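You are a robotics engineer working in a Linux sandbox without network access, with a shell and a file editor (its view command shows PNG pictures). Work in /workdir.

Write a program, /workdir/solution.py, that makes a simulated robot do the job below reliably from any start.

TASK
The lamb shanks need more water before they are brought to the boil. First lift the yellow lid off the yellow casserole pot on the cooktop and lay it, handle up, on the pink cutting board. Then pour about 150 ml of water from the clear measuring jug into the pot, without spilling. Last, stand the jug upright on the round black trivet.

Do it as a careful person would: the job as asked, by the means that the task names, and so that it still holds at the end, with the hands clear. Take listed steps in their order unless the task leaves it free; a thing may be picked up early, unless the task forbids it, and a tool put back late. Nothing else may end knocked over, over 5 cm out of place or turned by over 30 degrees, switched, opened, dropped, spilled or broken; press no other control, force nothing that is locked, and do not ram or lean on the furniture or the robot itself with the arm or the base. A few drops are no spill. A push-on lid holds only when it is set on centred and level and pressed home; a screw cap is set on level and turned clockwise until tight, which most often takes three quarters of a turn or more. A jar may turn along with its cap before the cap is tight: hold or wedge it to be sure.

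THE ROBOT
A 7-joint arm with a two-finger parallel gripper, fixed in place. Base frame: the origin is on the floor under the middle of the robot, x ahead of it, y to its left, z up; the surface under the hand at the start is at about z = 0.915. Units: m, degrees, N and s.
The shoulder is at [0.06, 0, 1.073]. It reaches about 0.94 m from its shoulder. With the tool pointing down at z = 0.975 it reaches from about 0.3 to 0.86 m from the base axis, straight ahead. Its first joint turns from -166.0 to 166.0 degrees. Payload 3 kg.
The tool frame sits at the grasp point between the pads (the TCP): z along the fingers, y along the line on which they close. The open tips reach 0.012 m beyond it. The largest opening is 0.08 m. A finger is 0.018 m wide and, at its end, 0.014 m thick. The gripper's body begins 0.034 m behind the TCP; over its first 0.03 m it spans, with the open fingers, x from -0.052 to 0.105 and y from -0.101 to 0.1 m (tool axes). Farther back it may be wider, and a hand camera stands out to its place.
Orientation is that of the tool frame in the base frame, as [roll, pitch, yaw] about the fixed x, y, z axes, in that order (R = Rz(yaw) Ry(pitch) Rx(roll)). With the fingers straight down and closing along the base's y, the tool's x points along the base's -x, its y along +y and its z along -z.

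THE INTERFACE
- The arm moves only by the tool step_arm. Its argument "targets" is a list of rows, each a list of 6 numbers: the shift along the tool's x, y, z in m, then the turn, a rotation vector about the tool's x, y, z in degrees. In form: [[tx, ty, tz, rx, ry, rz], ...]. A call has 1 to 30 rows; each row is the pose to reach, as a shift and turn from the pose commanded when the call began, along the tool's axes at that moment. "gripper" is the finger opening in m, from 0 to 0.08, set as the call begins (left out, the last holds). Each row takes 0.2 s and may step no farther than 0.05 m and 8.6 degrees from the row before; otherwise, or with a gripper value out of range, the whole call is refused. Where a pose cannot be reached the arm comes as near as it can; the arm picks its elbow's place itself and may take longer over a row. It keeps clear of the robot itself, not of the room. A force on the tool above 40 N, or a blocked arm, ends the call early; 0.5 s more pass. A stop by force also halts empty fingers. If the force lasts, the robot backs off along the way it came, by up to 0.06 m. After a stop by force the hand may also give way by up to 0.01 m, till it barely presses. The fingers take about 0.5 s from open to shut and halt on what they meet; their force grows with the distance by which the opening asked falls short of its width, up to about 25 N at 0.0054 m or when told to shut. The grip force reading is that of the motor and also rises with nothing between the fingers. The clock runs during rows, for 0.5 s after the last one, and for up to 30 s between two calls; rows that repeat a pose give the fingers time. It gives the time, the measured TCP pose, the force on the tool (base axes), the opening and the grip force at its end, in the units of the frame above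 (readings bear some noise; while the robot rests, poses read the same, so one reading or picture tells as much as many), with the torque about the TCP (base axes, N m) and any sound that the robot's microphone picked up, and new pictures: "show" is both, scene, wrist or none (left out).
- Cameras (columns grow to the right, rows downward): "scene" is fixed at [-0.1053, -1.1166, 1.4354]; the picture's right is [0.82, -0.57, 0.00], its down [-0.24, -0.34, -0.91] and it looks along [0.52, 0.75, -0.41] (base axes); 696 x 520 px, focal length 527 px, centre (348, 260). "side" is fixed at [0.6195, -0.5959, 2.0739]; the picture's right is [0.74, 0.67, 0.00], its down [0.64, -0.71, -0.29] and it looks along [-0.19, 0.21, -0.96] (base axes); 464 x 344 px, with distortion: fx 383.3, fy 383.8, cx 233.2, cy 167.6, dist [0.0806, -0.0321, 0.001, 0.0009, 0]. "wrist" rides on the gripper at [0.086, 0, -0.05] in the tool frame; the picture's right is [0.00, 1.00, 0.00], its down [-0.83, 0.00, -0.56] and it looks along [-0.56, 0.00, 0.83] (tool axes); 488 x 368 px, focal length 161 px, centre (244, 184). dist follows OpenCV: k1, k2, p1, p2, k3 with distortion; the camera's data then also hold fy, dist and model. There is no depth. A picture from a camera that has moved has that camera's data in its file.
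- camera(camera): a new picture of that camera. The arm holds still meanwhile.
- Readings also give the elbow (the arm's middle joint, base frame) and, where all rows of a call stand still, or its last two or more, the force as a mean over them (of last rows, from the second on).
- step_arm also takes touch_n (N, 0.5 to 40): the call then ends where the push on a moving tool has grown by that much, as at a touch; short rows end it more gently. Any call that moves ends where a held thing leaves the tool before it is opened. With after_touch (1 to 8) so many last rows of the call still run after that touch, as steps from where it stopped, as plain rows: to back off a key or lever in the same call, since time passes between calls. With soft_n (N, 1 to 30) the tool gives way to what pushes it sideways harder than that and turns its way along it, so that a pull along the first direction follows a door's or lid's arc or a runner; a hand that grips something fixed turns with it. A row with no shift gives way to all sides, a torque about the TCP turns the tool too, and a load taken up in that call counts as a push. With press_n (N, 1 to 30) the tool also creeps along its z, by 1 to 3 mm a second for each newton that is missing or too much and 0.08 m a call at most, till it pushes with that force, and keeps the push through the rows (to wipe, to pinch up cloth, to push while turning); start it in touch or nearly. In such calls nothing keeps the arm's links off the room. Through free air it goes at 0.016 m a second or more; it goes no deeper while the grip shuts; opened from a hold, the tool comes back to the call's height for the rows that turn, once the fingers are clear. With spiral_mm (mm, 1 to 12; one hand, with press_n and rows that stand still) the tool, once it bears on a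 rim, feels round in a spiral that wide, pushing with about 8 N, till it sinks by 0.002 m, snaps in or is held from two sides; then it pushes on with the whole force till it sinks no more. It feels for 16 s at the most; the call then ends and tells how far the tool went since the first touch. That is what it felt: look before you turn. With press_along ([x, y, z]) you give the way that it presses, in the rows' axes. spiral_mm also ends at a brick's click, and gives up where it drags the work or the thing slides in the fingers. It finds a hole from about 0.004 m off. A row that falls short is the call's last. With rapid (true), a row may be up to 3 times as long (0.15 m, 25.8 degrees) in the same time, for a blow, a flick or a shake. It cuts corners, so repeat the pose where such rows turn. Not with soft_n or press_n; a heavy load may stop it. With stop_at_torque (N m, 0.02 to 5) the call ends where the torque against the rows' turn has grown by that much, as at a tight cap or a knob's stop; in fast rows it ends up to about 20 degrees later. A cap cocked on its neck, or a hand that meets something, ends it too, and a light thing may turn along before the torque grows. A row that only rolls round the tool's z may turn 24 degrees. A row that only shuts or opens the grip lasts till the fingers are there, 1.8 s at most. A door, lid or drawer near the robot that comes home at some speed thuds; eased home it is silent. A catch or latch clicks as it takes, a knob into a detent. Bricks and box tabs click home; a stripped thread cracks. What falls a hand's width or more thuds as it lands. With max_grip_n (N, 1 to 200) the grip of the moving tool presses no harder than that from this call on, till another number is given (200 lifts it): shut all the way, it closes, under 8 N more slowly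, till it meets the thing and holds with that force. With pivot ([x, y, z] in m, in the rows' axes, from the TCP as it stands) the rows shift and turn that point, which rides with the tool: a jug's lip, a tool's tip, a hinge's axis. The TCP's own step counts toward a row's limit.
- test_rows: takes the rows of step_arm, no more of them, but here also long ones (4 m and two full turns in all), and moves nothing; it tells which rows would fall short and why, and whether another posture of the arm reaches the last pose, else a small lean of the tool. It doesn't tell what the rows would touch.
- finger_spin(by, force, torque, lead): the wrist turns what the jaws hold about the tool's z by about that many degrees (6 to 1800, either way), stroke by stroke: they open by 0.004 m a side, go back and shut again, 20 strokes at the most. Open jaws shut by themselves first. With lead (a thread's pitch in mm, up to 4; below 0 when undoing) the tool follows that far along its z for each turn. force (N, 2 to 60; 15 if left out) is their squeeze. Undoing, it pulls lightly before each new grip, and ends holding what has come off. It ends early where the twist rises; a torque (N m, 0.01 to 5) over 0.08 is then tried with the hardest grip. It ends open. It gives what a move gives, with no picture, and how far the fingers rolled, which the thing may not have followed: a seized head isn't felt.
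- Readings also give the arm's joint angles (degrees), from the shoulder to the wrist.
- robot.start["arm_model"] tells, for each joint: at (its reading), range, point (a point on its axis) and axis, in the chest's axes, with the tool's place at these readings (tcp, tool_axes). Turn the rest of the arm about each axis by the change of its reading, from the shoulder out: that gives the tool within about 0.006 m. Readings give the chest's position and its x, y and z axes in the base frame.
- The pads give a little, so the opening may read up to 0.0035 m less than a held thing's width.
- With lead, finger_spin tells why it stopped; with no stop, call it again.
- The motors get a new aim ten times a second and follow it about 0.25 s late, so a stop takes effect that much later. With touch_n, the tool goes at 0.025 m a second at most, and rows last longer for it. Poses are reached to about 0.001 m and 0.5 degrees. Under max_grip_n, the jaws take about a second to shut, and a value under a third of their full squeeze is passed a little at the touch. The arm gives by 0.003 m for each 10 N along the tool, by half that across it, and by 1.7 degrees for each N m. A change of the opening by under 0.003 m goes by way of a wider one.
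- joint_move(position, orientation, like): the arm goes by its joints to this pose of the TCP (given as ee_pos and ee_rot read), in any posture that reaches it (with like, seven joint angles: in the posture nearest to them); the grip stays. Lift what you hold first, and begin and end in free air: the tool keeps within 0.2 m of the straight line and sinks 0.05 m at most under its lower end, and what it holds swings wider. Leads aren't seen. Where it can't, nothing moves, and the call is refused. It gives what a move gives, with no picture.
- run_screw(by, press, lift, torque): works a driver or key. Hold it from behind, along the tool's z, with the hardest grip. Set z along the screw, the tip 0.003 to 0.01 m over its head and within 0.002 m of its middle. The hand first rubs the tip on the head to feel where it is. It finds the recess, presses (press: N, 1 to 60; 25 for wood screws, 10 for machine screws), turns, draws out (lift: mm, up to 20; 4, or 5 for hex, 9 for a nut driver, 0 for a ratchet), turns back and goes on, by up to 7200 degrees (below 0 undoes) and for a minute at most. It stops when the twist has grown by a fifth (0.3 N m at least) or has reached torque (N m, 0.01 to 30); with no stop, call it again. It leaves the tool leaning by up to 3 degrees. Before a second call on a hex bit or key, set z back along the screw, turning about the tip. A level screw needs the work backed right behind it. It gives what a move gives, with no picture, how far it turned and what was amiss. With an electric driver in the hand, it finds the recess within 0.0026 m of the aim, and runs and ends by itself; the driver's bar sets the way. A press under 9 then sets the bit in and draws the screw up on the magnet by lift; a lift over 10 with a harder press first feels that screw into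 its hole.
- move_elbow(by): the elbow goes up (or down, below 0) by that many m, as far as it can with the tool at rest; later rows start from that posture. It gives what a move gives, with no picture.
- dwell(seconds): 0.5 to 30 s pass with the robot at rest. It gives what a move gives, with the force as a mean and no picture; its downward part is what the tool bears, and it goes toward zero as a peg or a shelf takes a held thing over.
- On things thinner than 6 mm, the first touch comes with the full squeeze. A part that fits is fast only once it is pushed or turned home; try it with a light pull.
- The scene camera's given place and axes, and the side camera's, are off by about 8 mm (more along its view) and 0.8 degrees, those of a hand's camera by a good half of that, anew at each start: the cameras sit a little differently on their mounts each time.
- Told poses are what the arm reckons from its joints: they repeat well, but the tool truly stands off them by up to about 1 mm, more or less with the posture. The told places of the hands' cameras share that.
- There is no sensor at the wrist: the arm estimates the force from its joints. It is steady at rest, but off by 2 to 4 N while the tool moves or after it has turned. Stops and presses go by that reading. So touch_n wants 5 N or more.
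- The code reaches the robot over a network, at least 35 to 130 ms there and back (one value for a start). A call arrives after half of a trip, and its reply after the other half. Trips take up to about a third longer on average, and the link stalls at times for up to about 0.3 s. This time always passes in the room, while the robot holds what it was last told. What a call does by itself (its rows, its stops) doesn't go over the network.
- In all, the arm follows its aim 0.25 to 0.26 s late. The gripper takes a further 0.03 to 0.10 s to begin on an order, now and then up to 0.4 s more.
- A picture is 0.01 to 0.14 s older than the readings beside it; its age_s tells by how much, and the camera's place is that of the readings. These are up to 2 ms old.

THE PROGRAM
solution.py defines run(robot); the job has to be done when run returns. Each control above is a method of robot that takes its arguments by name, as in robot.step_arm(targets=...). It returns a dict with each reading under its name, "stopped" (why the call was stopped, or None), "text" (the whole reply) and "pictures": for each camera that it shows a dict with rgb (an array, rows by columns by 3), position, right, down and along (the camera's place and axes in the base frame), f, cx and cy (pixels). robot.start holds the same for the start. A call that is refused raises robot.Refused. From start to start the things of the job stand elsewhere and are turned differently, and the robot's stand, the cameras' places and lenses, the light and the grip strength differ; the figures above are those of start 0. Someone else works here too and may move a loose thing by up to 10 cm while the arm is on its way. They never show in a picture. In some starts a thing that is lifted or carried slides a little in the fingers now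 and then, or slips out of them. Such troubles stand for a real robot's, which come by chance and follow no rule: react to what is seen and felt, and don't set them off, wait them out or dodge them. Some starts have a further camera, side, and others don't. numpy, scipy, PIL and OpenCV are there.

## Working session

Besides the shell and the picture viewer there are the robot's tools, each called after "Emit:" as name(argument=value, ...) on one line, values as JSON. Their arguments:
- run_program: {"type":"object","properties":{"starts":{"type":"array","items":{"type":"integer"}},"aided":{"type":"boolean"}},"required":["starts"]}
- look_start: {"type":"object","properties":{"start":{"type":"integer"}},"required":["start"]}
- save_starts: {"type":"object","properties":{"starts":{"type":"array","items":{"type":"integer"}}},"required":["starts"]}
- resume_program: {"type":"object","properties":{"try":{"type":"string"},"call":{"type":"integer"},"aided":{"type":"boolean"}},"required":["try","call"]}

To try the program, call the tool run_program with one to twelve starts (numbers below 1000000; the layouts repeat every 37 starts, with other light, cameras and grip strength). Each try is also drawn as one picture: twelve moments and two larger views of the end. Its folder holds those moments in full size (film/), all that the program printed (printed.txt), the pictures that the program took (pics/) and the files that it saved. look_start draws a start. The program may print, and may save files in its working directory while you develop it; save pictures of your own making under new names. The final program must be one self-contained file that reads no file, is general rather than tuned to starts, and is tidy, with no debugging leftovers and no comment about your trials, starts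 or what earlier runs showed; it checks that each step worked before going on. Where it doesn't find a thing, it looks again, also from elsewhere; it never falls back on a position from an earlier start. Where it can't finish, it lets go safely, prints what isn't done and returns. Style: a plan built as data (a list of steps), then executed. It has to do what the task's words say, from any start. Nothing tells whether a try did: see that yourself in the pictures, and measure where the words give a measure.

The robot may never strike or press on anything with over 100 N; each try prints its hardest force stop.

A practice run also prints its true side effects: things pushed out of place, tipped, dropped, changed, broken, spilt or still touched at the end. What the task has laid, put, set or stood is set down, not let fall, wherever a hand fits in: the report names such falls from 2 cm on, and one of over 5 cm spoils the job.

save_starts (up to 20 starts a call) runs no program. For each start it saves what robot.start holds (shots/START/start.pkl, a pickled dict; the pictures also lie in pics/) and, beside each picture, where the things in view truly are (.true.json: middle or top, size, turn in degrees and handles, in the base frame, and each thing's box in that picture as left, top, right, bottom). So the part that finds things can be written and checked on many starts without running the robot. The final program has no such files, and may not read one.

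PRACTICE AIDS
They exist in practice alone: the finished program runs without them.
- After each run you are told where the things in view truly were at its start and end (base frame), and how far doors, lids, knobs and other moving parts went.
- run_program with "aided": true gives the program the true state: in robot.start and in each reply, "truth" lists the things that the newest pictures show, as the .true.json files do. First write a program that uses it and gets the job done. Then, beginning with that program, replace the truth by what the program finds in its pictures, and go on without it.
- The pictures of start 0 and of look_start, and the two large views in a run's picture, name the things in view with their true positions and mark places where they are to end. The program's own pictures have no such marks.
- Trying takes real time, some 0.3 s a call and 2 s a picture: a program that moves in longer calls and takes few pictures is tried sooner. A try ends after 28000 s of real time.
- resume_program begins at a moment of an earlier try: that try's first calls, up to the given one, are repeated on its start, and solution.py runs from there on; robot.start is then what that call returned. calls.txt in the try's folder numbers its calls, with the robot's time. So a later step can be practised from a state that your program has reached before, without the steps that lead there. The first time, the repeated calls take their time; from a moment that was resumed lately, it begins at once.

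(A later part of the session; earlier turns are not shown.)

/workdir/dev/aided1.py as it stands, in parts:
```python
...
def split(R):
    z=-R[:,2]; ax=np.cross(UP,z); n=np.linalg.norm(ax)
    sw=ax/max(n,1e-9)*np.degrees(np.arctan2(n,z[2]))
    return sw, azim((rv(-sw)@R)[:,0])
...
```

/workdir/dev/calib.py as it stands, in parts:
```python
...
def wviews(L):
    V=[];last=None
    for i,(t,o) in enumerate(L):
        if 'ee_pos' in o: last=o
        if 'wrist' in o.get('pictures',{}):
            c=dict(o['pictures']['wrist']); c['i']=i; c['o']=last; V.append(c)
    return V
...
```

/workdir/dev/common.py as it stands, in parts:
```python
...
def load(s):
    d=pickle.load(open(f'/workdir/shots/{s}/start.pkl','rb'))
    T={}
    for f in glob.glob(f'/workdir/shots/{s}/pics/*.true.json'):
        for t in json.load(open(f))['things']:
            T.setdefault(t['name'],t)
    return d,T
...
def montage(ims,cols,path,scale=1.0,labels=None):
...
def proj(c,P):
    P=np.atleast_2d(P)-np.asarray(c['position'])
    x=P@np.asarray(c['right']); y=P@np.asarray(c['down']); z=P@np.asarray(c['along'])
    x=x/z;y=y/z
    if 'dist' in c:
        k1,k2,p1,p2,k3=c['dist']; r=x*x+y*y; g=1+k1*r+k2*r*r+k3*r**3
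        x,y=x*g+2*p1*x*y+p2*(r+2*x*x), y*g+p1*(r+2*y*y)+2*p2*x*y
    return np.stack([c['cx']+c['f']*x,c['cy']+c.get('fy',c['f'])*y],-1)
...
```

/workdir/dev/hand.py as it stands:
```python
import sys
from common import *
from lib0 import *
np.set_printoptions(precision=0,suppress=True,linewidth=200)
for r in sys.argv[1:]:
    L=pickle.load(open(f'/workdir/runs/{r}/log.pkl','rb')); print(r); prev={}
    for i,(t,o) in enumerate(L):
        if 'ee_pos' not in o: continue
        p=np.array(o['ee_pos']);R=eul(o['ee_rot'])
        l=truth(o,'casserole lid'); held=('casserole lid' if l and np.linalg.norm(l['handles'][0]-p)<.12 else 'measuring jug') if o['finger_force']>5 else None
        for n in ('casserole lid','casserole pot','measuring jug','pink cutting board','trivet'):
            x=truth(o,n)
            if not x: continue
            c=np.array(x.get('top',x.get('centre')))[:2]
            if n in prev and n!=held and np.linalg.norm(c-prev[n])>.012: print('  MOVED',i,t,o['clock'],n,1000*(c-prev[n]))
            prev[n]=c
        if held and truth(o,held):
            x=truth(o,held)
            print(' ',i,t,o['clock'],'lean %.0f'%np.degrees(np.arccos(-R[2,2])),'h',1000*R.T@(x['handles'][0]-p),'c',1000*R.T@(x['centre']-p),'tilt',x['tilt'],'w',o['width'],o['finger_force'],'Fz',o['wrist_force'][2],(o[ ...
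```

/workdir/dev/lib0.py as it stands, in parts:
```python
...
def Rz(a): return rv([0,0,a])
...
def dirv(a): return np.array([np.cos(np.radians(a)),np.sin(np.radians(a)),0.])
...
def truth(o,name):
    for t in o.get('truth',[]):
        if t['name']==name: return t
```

Emit:
resume_program(try="004_start0", call=33, aided=true)

```text
start 0: the program ran to its end; ended at 91 s after 5 calls; force stops 0; side effects: water jug tipped; spilled 299 ml or g; water jug is still touched; something was spilt; picture: runs/011_start0/film.png
truly, at the start (base frame, m): casserole lid middle [0.678, -0.159, 1.06], turned -119.0 degrees; pink cutting board middle [0.642, -0.396, 0.922], turned 0.0 degrees; measuring jug middle [0.311, -0.357, 0.987], turned -138.0 degrees; casserole pot middle [0.671, -0.116, 0.97], turned -105.0 degrees; trivet top [0.296, -0.785, 0.933], turned 113.0 degrees; onion wedge middle [0.599, -0.116, 0.969], turned 44.0 degrees; onion wedge middle [0.612, -0.065, 0.97], turned 72.0 degrees; lamb shank middle [0.626, -0.142, 0.952], turned -101.0 degrees; lamb shank middle [0.689, -0.039, 0.956], turned 162.0 degrees
truly, at the end (base frame, m): casserole lid middle [0.643, -0.415, 0.966], turned -135.0 degrees; pink cutting board middle [0.642, -0.396, 0.922], turned 0.0 degrees; measuring jug middle [0.477, -0.15, 1.248], turned -126.0 degrees; casserole pot middle [0.671, -0.116, 0.97], turned -105.0 degrees; trivet top [0.296, -0.785, 0.933], turned 113.0 degrees; onion wedge middle [0.599, -0.116, 0.969], turned 44.0 degrees; onion wedge middle [0.612, -0.065, 0.97], turned 71.0 degrees; lamb shank middle [0.626, -0.142, 0.952], turned -101.0 degrees; onion wedge middle [0.665, -0.07, 0.981], turned -148.0 degrees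; lamb shank middle [0.694, -0.159, 0.952], turned 76.0 degrees; lamb shank middle [0.689, -0.039, 0.956], turned 162.0 degrees
truly, parts that move: front right burner knob turns from 0 (shut) to 190 (open) degrees: 0 at the start, 0 to 0 on the way, 0 at the end; back right burner knob turns from 0 (shut) to 190 (open) degrees: 0 at the start, 0 to 0 on the way, 0 at the end; top kitchen unit drawer slides from 0 (shut) to 635 (open) mm: 0 at the start, 0 to 0 on the way, 0 at the end; oven dial turns from 0 (shut) to 240 (open) degrees: 0 at the start, 0 to 0 on the way, 0 at the end
```

```bash
cd /workdir; cd dev && cat > v2.py <<'E'
from common import *
from calib import *
import sys
ims=[];lab=[]
for r in sys.argv[2:]:
    L=pickle.load(open(f'../runs/{r}/log.pkl','rb')); V=wviews(L)
    for v in V:
        if L[v['i']][0] in sys.argv[1].split(','): ims.append((255*(v['rgb']/255.)**.7).astype(np.uint8)); lab.append(f"{r} {v['i']} {L[v['i']][0]}")
montage(ims,4,'/tmp/m.png',1,lab)
E
python3 v2.py stage,over,top,stage2 010_start5 010_start9 010_start10
```

```text
(no output)
```

View /tmp/m.png

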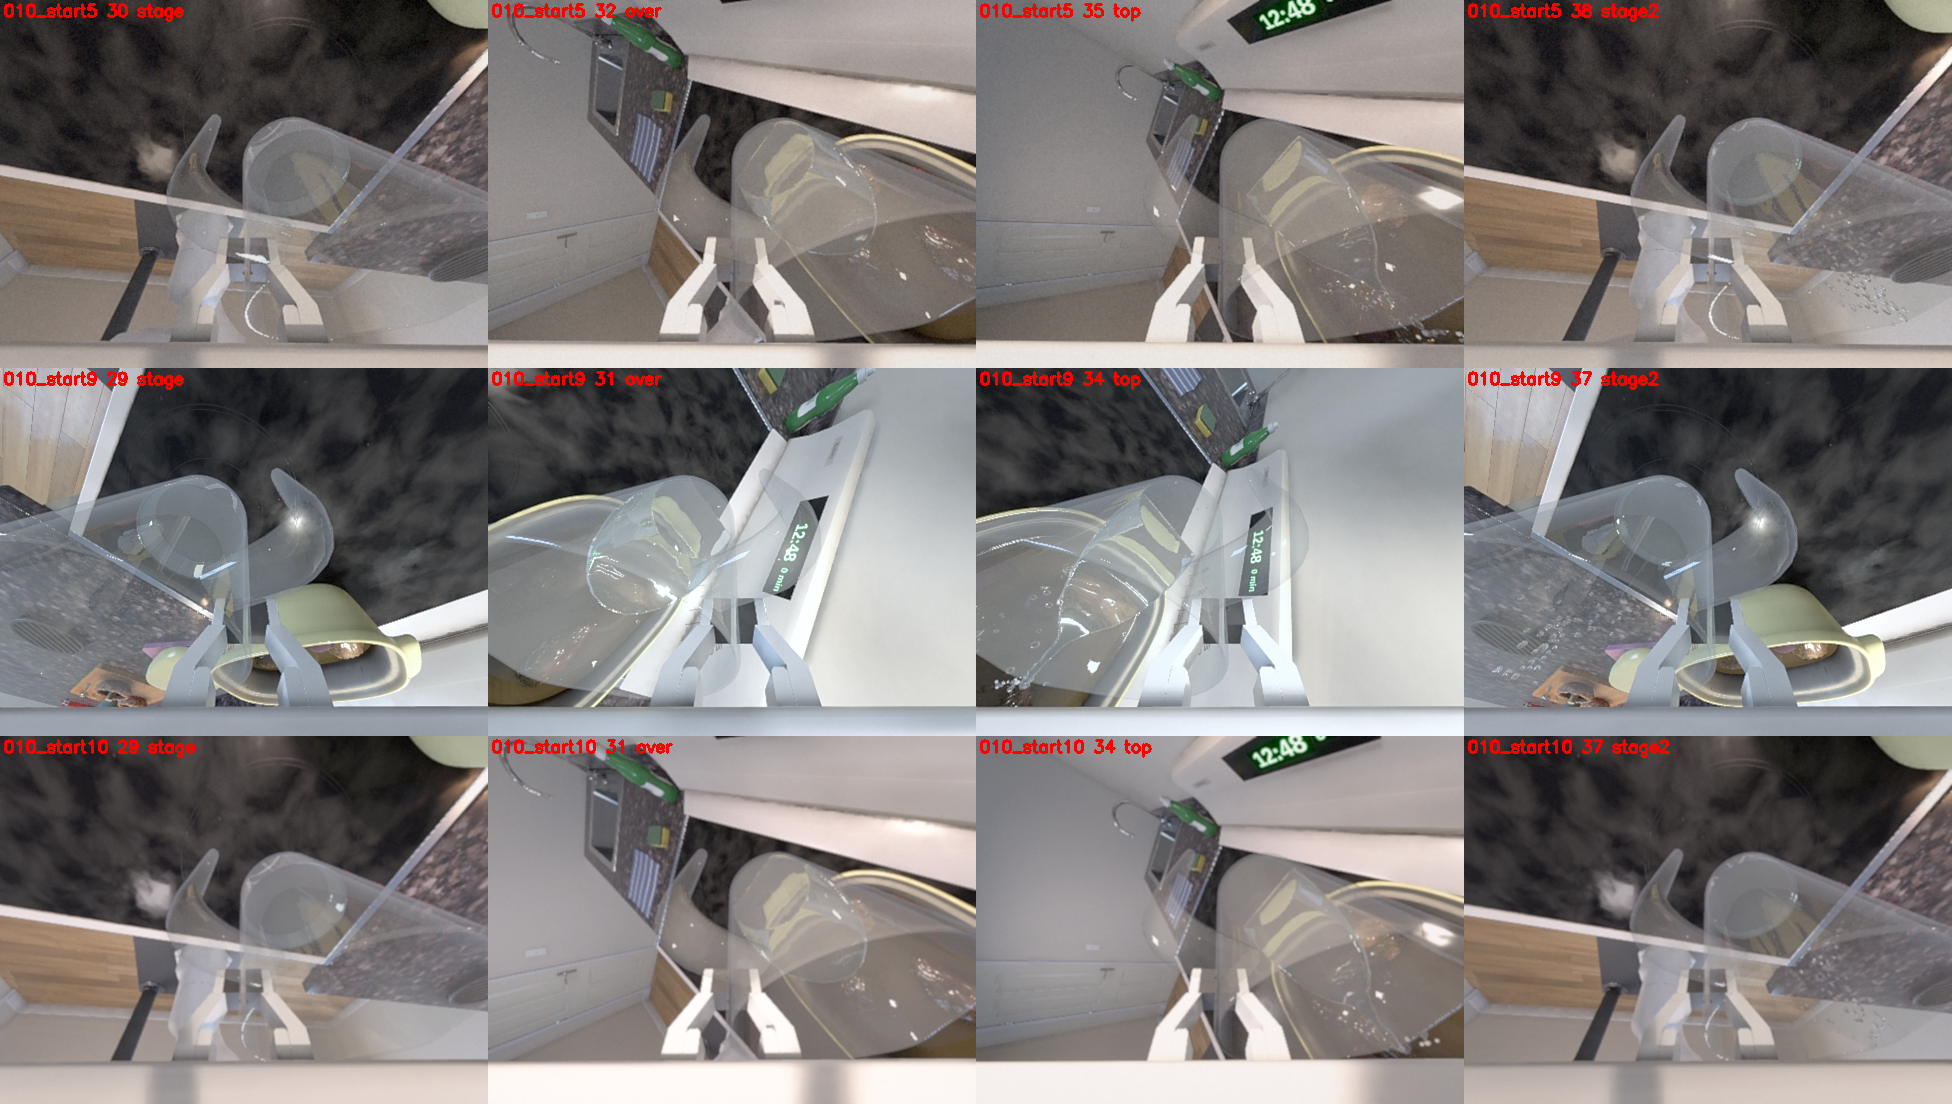

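```bash
cd /workdir/dev && cat t2.py; cat > v3.py <<'E'
from common import *
from calib import *
import sys
ims=[];lab=[]
for r in sys.argv[2:]:
    L=pickle.load(open(f'../runs/{r}/log.pkl','rb')); V=wviews(L)
    for v in V:
        if L[v['i']][0] in sys.argv[1].split(','):
            g=v['rgb'][90:250,124:364].astype(float); g=(g-np.percentile(g,1))/(np.percentile(g,85)-np.percentile(g,1))*200
            ims.append(np.clip(g,0,255).astype(np.uint8)); lab.append(f"{r} {v['i']} {L[v['i']][0]}")
montage(ims,2,'/tmp/m.png',3,lab)
E
python3 v3.py stage,stage2 010_start5 010_start9 010_start24
```

```text
from calib import *
L=pickle.load(open('../runs/004_start0/log.pkl','rb')); x=np.load('cal0.npy'); V={v['i']:fix(v,x) for v in wviews(L)}
yaw=-138.5; c0=np.array([0.311,-0.357,.915])-0.0155*dirv(yaw)
def virt(c,target,half,size):
    a=target-c['position']; d=np.linalg.norm(a); a/=d; r=np.cross(a,UP); r/=np.linalg.norm(r); dn=np.cross(a,r); f=size/2*d/half
    v=dict(position=c['position'],right=r,down=dn,along=a,f=f,cx=size/2,cy=size/2)
    X,Y=np.meshgrid(np.arange(size)+.5,np.arange(size)+.5)
    P=c['position']+np.outer((X.ravel()-size/2)/f,r)+np.outer((Y.ravel()-size/2)/f,dn)+a
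    u=(proj(c,P)-.5).reshape(size,size,2).astype(np.float32)
    v['rgb']=cv2.remap(c['rgb'],u[...,0],u[...,1],cv2.INTER_CUBIC); return v
def ring(r,z,n=36): return np.array([c0+r*dirv(a)+z*UP for a in np.arange(0,360,360/n)+yaw])
if __name__=='__main__':
  ims=[]
  for i in (17,22,19,23,24,25):
    v=virt(V[i],c0+0.08*UP,0.13,620); im=np.clip((v['rgb'].astype(float)-20)*1.9,0,255).astype(np.uint8)
    for P,col in ((ring(.06,.145),(255,0,0)),(ring(.05,0),(255,0,0)),(ring(.05,.04),(0,255,0)),(np.array([c0-.071*dirv(yaw)+.145*UP,c0+.0955*dirv(yaw)+.08*UP]),(255,255,0))):
        for u in proj(v,P): cv2.circle(im,tuple(np.round(u-.5).astype(int)),1,col,-1)
    ims.append(im)
  montage(ims,3,'/tmp/m.png')
```

View /tmp/m.png

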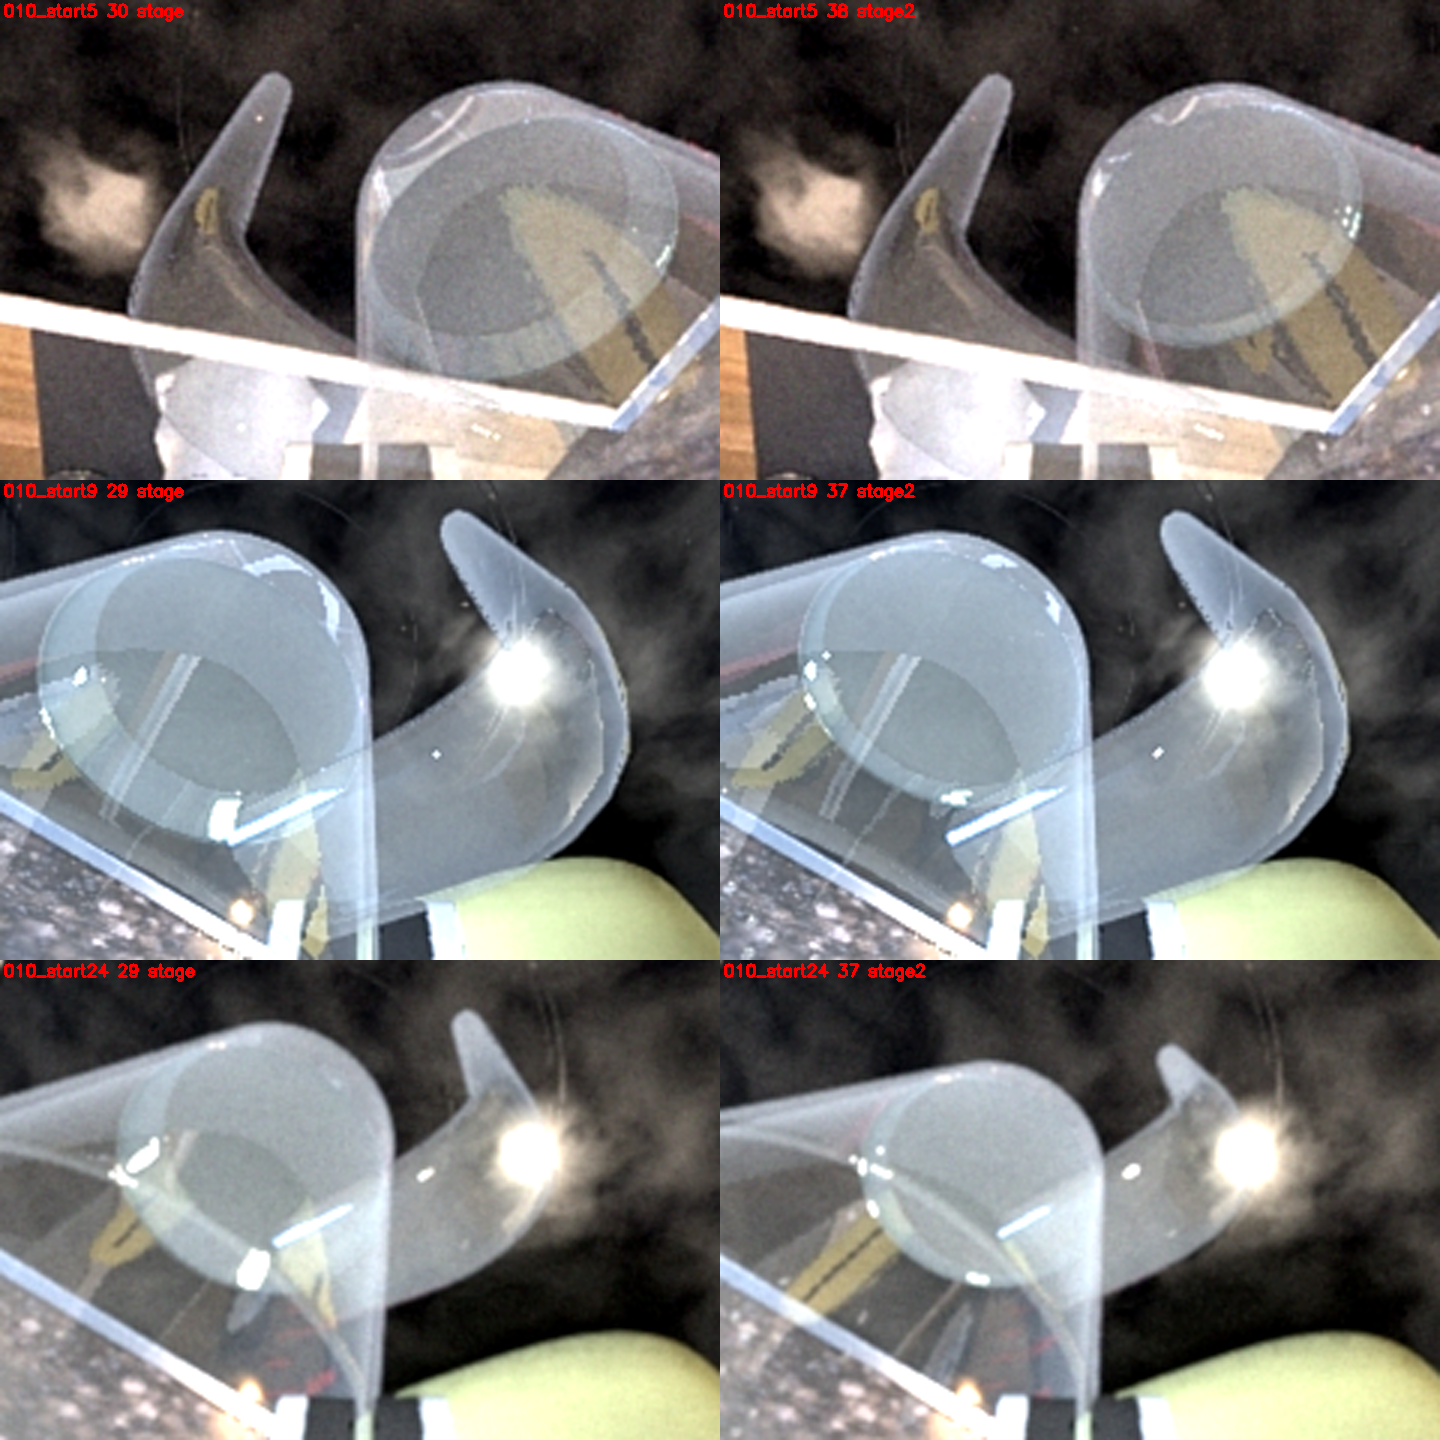

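```bash
cd /workdir/dev && python3 hand.py 010_start24 010_start9 010_start34 007_start2| cut -c1-150; python3 - <<'E'
from common import *
from lib0 import *
L=pickle.load(open('../runs/010_start24/log.pkl','rb'))
for i in (27,28,29,37): print(truth(L[i][1],'measuring jug'))
E
```

```text
010_start24
  12 lidgrip 25.9 lean 20 h [  3.  -1. -11.] c [-9.  4. 17.] tilt 8 w 0.0218 31.0 Fz 4.0 
  13 lidlift 28.0 lean 20 h [  3.   0. -11.] c [-9.  2. 19.] tilt 5 w 0.0218 30.9 Fz -16.3 
  14 lidover 32.3 lean 20 h [  4.   0. -11.] c [-8.  2. 19.] tilt 4 w 0.0218 31.3 Fz -15.8 
  15 lidlow 34.2 lean 20 h [  3.  -0. -10.] c [-9.  2. 19.] tilt 4 w 0.0218 31.1 Fz -15.9 
  16 lidset 36.7 lean 20 h [  4.   0. -10.] c [-7.  0. 19.] tilt 0 w 0.0218 30.5 Fz -10.0 stopped in row 8: the force on the tool changed by as much a
  27 juggrip 61.4 lean 4 h [53. 26. 43.] c [  8. -41.  55.] tilt 0 w 0.0029 31.2 Fz -0.7 
  28 juglift 63.3 lean 5 h [53. 27. 60.] c [  8. -40.  73.] tilt 0 w 0.0029 30.8 Fz -5.0 
  29 stage 67.1 lean 4 h [52. 31. 67.] c [  8. -34.  83.] tilt 4 w 0.0031 30.8 Fz -6.0 
  30 pretilt 70.5 lean 46 h [52. 25. 69.] c [  8. -41.  81.] tilt 48 w 0.0029 31.2 Fz -4.3 
  31 over 74.4 lean 46 h [53. 26. 70.] c [  8. -41.  80.] tilt 49 w 0.0029 30.8 Fz -2.2 
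  32  76.1 lean 54 h [53. 25. 70.] c [  8. -41.  80.] tilt 56 w 0.0029 30.4 Fz -2.3 
  33 top 80.6 lean 64 h [52. 24. 71.] c [  7. -42.  80.] tilt 65 w 0.0029 31.0 Fz -1.0 
  34 top 85.3 lean 66 h [52. 24. 71.] c [  8. -43.  80.] tilt 67 w 0.0029 30.3 Fz 0.2 
  35 after 88.8 lean 46 h [52. 25. 71.] c [  7. -42.  80.] tilt 48 w 0.0027 30.8 Fz 0.5 
  36  92.0 lean 46 h [46. 25. 76.] c [  0. -41.  82.] tilt 45 w 0.0026 31.0 Fz -0.6 
  37 stage2 95.3 lean 4 h [46. 29. 75.] c [ -0. -36.  85.] tilt 6 w 0.0026 31.1 Fz -2.9 
  38 trivpre 99.9 lean 5 h [45. 30. 74.] c [  0. -35.  86.] tilt 6 w 0.0026 30.5 Fz -3.7 
  39 trivpre 102.2 lean 4 h [46. 30. 74.] c [ -0. -35.  85.] tilt 7 w 0.0026 30.8 Fz -3.6 
  40 trivover 103.9 lean 5 h [52. 27. 70.] c [  8. -39.  83.] tilt 0 w 0.0026 30.7 Fz 15.3 
  41 jugset 105.1 lean 5 h [51. 27. 70.] c [  7. -39.  83.] tilt 0 w 0.0026 30.9 Fz -0.6 stopped in row 3: the force on the tool changed by as much as
010_start9
  12 lidgrip 24.1 lean 20 h [  4.  -0. -10.] c [-9.  3. 18.] tilt 8 w 0.0218 34.3 Fz 4.8 
  13 lidlift 26.2 lean 20 h [  3.  -0. -10.] c [-8.  3. 19.] tilt 6 w 0.0218 34.1 Fz -14.4 
  14 lidover 30.0 lean 20 h [  3.   0. -10.] c [-8.  2. 19.] tilt 4 w 0.0218 34.0 Fz -14.7 
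  15 lidlow 31.9 lean 20 h [ 3.  0. -9.] c [-8.  2. 20.] tilt 4 w 0.0218 33.9 Fz -15.4 
  16 lidset 34.3 lean 20 h [  3.  -0. -10.] c [-8.  0. 19.] tilt 0 w 0.0218 33.3 Fz -10.6 stopped in row 8: the force on the tool changed by as much a
  27 juggrip 59.7 lean 4 h [53. 26. 45.] c [  8. -40.  57.] tilt 0 w 0.0029 33.9 Fz 1.7 
  28 juglift 61.8 lean 5 h [53. 26. 46.] c [  8. -40.  57.] tilt 1 w 0.0029 34.3 Fz -3.3 
  29 stage 65.4 lean 5 h [53. 26. 45.] c [  9. -40.  57.] tilt 1 w 0.0029 33.8 Fz -2.5 
  30 pretilt 68.9 lean 46 h [53. 25. 45.] c [  9. -41.  57.] tilt 49 w 0.0029 33.7 Fz -2.1 
  31 over 72.1 lean 46 h [53. 25. 45.] c [  8. -40.  57.] tilt 49 w 0.0029 33.8 Fz -2.8 
  32  73.8 lean 54 h [53. 26. 46.] c [  8. -41.  58.] tilt 57 w 0.0029 33.2 Fz -2.5 
  33 top 78.4 lean 64 h [53. 26. 46.] c [  8. -41.  56.] tilt 67 w 0.0029 34.3 Fz -1.5 
  34 top 83.1 lean 66 h [52. 25. 46.] c [  8. -40.  57.] tilt 69 w 0.0028 34.5 Fz -0.4 
  35 after 85.9 lean 46 h [52. 26. 46.] c [  7. -41.  57.] tilt 49 w 0.0028 33.3 Fz -0.9 
  36  89.2 lean 47 h [53. 26. 46.] c [  8. -41.  57.] tilt 50 w 0.0028 33.9 Fz -2.2 
  37 stage2 92.6 lean 4 h [53. 26. 46.] c [  9. -40.  57.] tilt 0 w 0.0028 34.2 Fz -1.9 
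  38 trivpre 97.3 lean 5 h [53. 26. 45.] c [  8. -40.  57.] tilt 1 w 0.0028 34.1 Fz -1.3 
  39 trivpre 98.7 lean 5 h [53. 26. 46.] c [  8. -40.  58.] tilt 1 w 0.0028 33.5 Fz -1.1 
  40 trivover 100.4 lean 5 h [53. 26. 46.] c [  9. -40.  58.] tilt 1 w 0.0028 34.3 Fz -0.6 
  41 jugset 102.7 lean 5 h [53. 26. 45.] c [  8. -40.  57.] tilt 1 w 0.0028 33.4 Fz -1.6 stopped in row 8: the force on the tool changed by as much as
010_start34
  12 lidgrip 23.7 lean 25 h [  4.  -1. -11.] c [-11.   2.  16.] tilt 8 w 0.022 30.7 Fz 7.0 
  13 lidlift 26.4 lean 25 h [  4.  -1. -10.] c [-11.   2.  17.] tilt 5 w 0.022 30.6 Fz -16.0 
  14 lidover 30.8 lean 25 h [  4.   1. -10.] c [-11.   1.  19.] tilt 2 w 0.022 31.0 Fz -12.9 
  15 lidlow 32.7 lean 25 h [ 4. -0. -9.] c [-9.  1. 19.] tilt 2 w 0.022 31.4 Fz -13.0 
  16 lidset 35.0 lean 25 h [ 4.  1. -9.] c [-9.  1. 19.] tilt 0 w 0.022 30.9 Fz -8.7 stopped in row 8: the force on the tool changed by as much as was
  28 juggrip 62.1 lean 4 h [ 51. -25.  41.] c [ 6. 41. 53.] tilt 0 w 0.0029 30.8 Fz 0.2 
  29 juglift 63.9 lean 4 h [ 52. -26.  41.] c [ 7. 40. 53.] tilt 1 w 0.0029 31.4 Fz -6.8 
  30 stage 67.3 lean 4 h [ 52. -26.  41.] c [ 7. 40. 53.] tilt 1 w 0.0029 31.1 Fz -5.1 
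  31 pretilt 70.6 lean 46 h [ 52. -25.  41.] c [ 7. 40. 53.] tilt 49 w 0.0029 30.8 Fz -4.7 
  32 over 73.8 lean 47 h [ 51. -25.  41.] c [ 6. 41. 52.] tilt 50 w 0.0029 30.8 Fz -3.3 
  33  75.4 lean 55 h [ 51. -26.  41.] c [ 6. 41. 52.] tilt 58 w 0.0029 30.9 Fz -2.7 
  34 top 79.9 lean 64 h [ 51. -25.  40.] c [ 6. 41. 52.] tilt 67 w 0.0029 31.0 Fz -1.5 
  35 top 84.5 lean 66 h [ 52. -25.  41.] c [ 7. 41. 53.] tilt 69 w 0.0029 31.4 Fz -1.1 
  36 after 87.3 lean 47 h [ 51. -26.  41.] c [ 6. 41. 52.] tilt 50 w 0.0029 31.3 Fz -3.3 
  37  90.5 lean 47 h [ 51. -26.  41.] c [ 6. 41. 53.] tilt 50 w 0.0029 31.2 Fz -2.6 
  38 stage2 93.9 lean 4 h [ 51. -25.  41.] c [ 7. 40. 53.] tilt 0 w 0.0029 30.9 Fz -3.1 
  39 trivpre 98.4 lean 4 h [ 52. -26.  42.] c [ 6. 40. 53.] tilt 0 w 0.0029 30.9 Fz -4.7 
  40 trivover 100.2 lean 4 h [ 51. -26.  41.] c [ 7. 40. 53.] tilt 0 w 0.0029 30.7 Fz -5.0 
  41 jugset 102.3 lean 4 h [ 52. -25.  41.] c [ 6. 41. 52.] tilt 0 w 0.0029 30.5 Fz -1.2 stopped in row 8: the force on the tool changed by as much as
007_start2
  12 lidgrip 27.1 lean 25 h [-1.  2.  0.] c [-12.  -2.  29.] tilt 8 w 0.0229 27.5 Fz 0.7 
  13 lidlift 29.1 lean 25 h [-1.  1.  2.] c [-15.   1.  31.] tilt 0 w 0.022 28.2 Fz -16.3 
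  14 lidover 33.6 lean 25 h [-2.  2.  7.] c [-15.   2.  35.] tilt 0 w 0.0218 27.7 Fz -14.8 
  15 lidlow 35.4 lean 25 h [-9.  2.  8.] c [-13.  -1.  39.] tilt 19 w 0.0226 27.8 Fz -9.7 stopped in row 6: the force on the tool passed its limit at 
  16 fail 36.8 lean 25 h [-9.  2.  8.] c [-13.  -1.  39.] tilt 19 w 0.0225 27.9 Fz -7.7 
{'name': 'measuring jug', 'centre': [0.372, -0.422, 0.988], 'size': [0.173, 0.12, 0.145], 'yaw': 48.0, 'tilt': 0, 'foot_top_z': [0.915, 1.061], 'handles': [[0.426, -0.362, 0.995]]}
{'name': 'measuring jug', 'centre': [0.371, -0.422, 1.006], 'size': [0.173, 0.12, 0.145], 'yaw': 48.0, 'tilt': 0, 'foot_top_z': [0.933, 1.079], 'handles': [[0.426, -0.362, 1.014]]}
{'name': 'measuring jug', 'centre': [0.422, -0.051, 0.994], 'size': [0.173, 0.12, 0.145], 'yaw': 77.0, 'tilt': 4, 'foot_top_z': [0.914, 1.073], 'handles': [[0.44, 0.026, 1.006]]}
{'name': 'measuring jug', 'centre': [0.426, -0.058, 0.992], 'size': [0.173, 0.12, 0.145], 'yaw': 77.0, 'tilt': 6, 'foot_top_z': [0.912, 1.072], 'handles': [[0.443, 0.021, 0.998]]}
```

```bash
cd /workdir
cd dev && python3 - <<'E'
from common import *
from lib0 import *
import matplotlib; matplotlib.use('Agg')
E
python3 - <<'E'
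import sys; sys.path.insert(0,'/workdir/dev')
from common import *
from lib0 import *
SH=np.array([.06,0,1.073])
ims=[]
for s in range(37):
    d,T=load(s)
    im=np.full((300,300,3),255,np.uint8)
    pot=T['casserole pot']; A=Rz(-105-pot['yaw']); 
    f=lambda P:(np.asarray(P)-pot['centre'])@A.T+[.671,-.116,.97]
    px=lambda P:np.round(np.stack([(0.25-np.atleast_2d(P)[:,1])*230,(1.0-np.atleast_2d(P)[:,0])*230],1)).astype(np.int32)
    def rect(t,col):
        c=np.array(t['centre']); P=[c+Rz(t['yaw'])@np.array([a*t['size'][0]/2,b*t['size'][1]/2,0]) for a,b in ((1,1),(1,-1),(-1,-1),(-1,1))]
        cv2.fillPoly(im,[px(f(P))],col)
    cv2.polylines(im,[px([[.93,.3,0],[.93,-1,0],[.17,-1,0],[.17,.3,0]]),px([[.93,-.25,0],[.17,-.25,0]]),px([[.47,-1,0],[.47,-.75,0],[.78,-.75,0],[.78,-1,0]])],False,(0,0,0))
    cv2.circle(im,tuple(map(int,px([.865,-.72,0])[0])),9,(0,150,0),-1)
    rect(pot,(200,200,0)); rect(T['pink cutting board'],(255,100,200))
    j=T['measuring jug']; c=np.array(j['centre'])-.0155*dirv(j['yaw']); cv2.circle(im,tuple(map(int,px(f(c))[0])),14,(0,0,255),1); cv2.polylines(im,[px(f([c,c+.1*dirv(j['yaw'])]))],False,(0,0,255),2)
    if 'trivet' in T: cv2.circle(im,tuple(map(int,px(f(T['trivet']['top']))[0])),21,(60,60,60),-1)
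    cv2.polylines(im,[px(f([SH,SH+[.1,0,0]]))],False,(255,0,0),3); cv2.circle(im,tuple(map(int,px(f(SH))[0])),int(.79*230),(255,0,0),1)
    cv2.circle(im,tuple(map(int,px(f(d['ee_pos']))[0])),3,(255,0,0),-1)
    ims.append(im)
    if s<3: print(d['chest position'],d['arm_model']['point'][:2],d['ee_pos'])
montage(ims,8,'/tmp/m.png',.8,list(range(37)))
E
```

```text
[-0.0, 0.0001, 1.0731] [[0.06, 0.0, 0.0], [0.06, 0.0, 0.0]] [0.4552, -0.1686, 1.3051]
[-0.0001, 0.0001, 1.0731] [[0.06, 0.0, 0.0], [0.06, 0.0, 0.0]] [0.2203, -0.3707, 1.3167]
[0.0001, 0.0, 1.0729] [[0.06, 0.0, 0.0], [0.06, 0.0, 0.0]] [0.4924, -0.1996, 1.3147]Traceback (most recent call last):
  File "<stdin>", line 3, in <module>
ModuleNotFoundError: No module named 'matplotlib'
```

View /tmp/m.png

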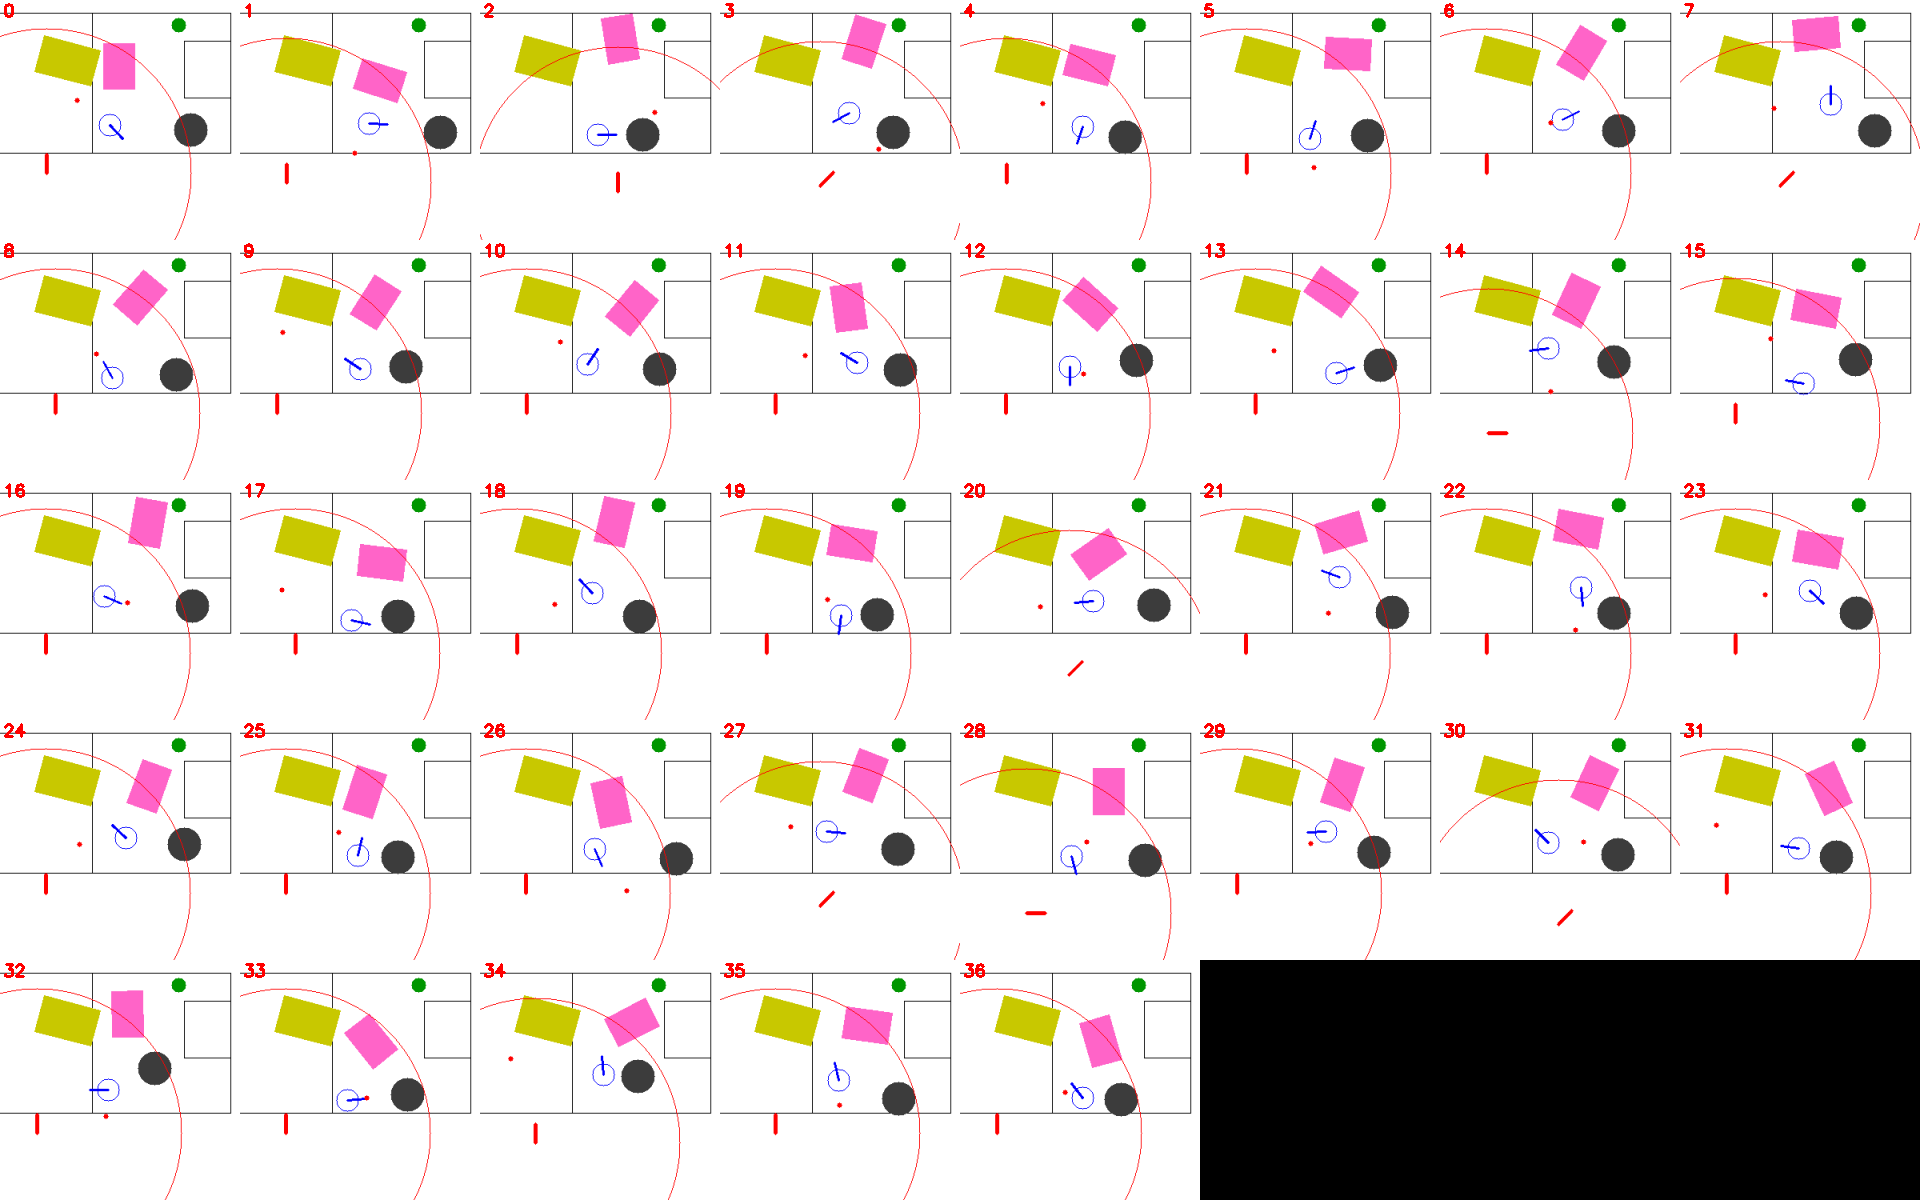

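```bash
cd /workdir/dev && cat > t5.py <<'E'
from common import *
from lib0 import *
np.set_printoptions(precision=2,suppress=True,linewidth=200)
def wb(rgb):
    x=rgb[::4,::4].reshape(-1,3).astype(float); x=x[(x.min(1)>70)&(x.max(1)<245)]
    l=np.log(x/x[:,1:2]); m=np.zeros(3)
    for s in (.25,.15,.1,.07,.07): w=np.exp(-((l-m)**2).sum(1)/2/s/s); m=w@l/w.sum()
    return np.exp(m)
im=np.full((700,1400,3),255,np.uint8)
for s in range(40):
    d,T=load(s); pot=T['casserole pot']; A=Rz(105+pot['yaw']); g=lambda P:(np.asarray(P)-[.671,-.116,.97])@A.T+pot['centre']
    for cn in ('wrist','scene'):
        c=d['pictures'][cn]; w=wb(c['rgb']); rgb=cv2.blur(c['rgb'],(3,3))
        for P,col in (([[.63,-.15,1.06],[.62,-.22,1.04],[.65,-.09,1.06],[.575,-.1,.98]],(180,180,0)),([[.5,-.78,.935],[.75,-.78,.935]],(255,100,0)),([[-.1,-.7,0],[0.0,-.9,0]],(130,80,40)),(None,(255,0,255)),([[.45,-.7,.915],[.2,-1,.915]],(0,0,0))):
            P=g(P) if P else T['pink cutting board']['centre']
            for u in proj(c,P).astype(int):
                if 0<=u[0]<rgb.shape[1] and 0<=u[1]<rgb.shape[0]:
                    for k,x in enumerate((rgb[u[1],u[0]]+5.,rgb[u[1],u[0]]/w+5)):
                        l=np.log(x/x[1]); cv2.circle(im,(int(k*700+200+l[0]*500),int(200-l[2]*500)),3,col,-1 if cn=='wrist' else 1)
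for k in (0,700):
    for t in np.arange(-1,1.01,.1):
        cv2.line(im,(int(k+200+t*500),197),(int(k+200+t*500),203),0); cv2.line(im,(k+197,int(200-t*500)),(k+203,int(200-t*500)),0)
cv2.imwrite('/tmp/m.png',im[...,::-1])
E
python3 t5.py
```

```text
(no output)
```

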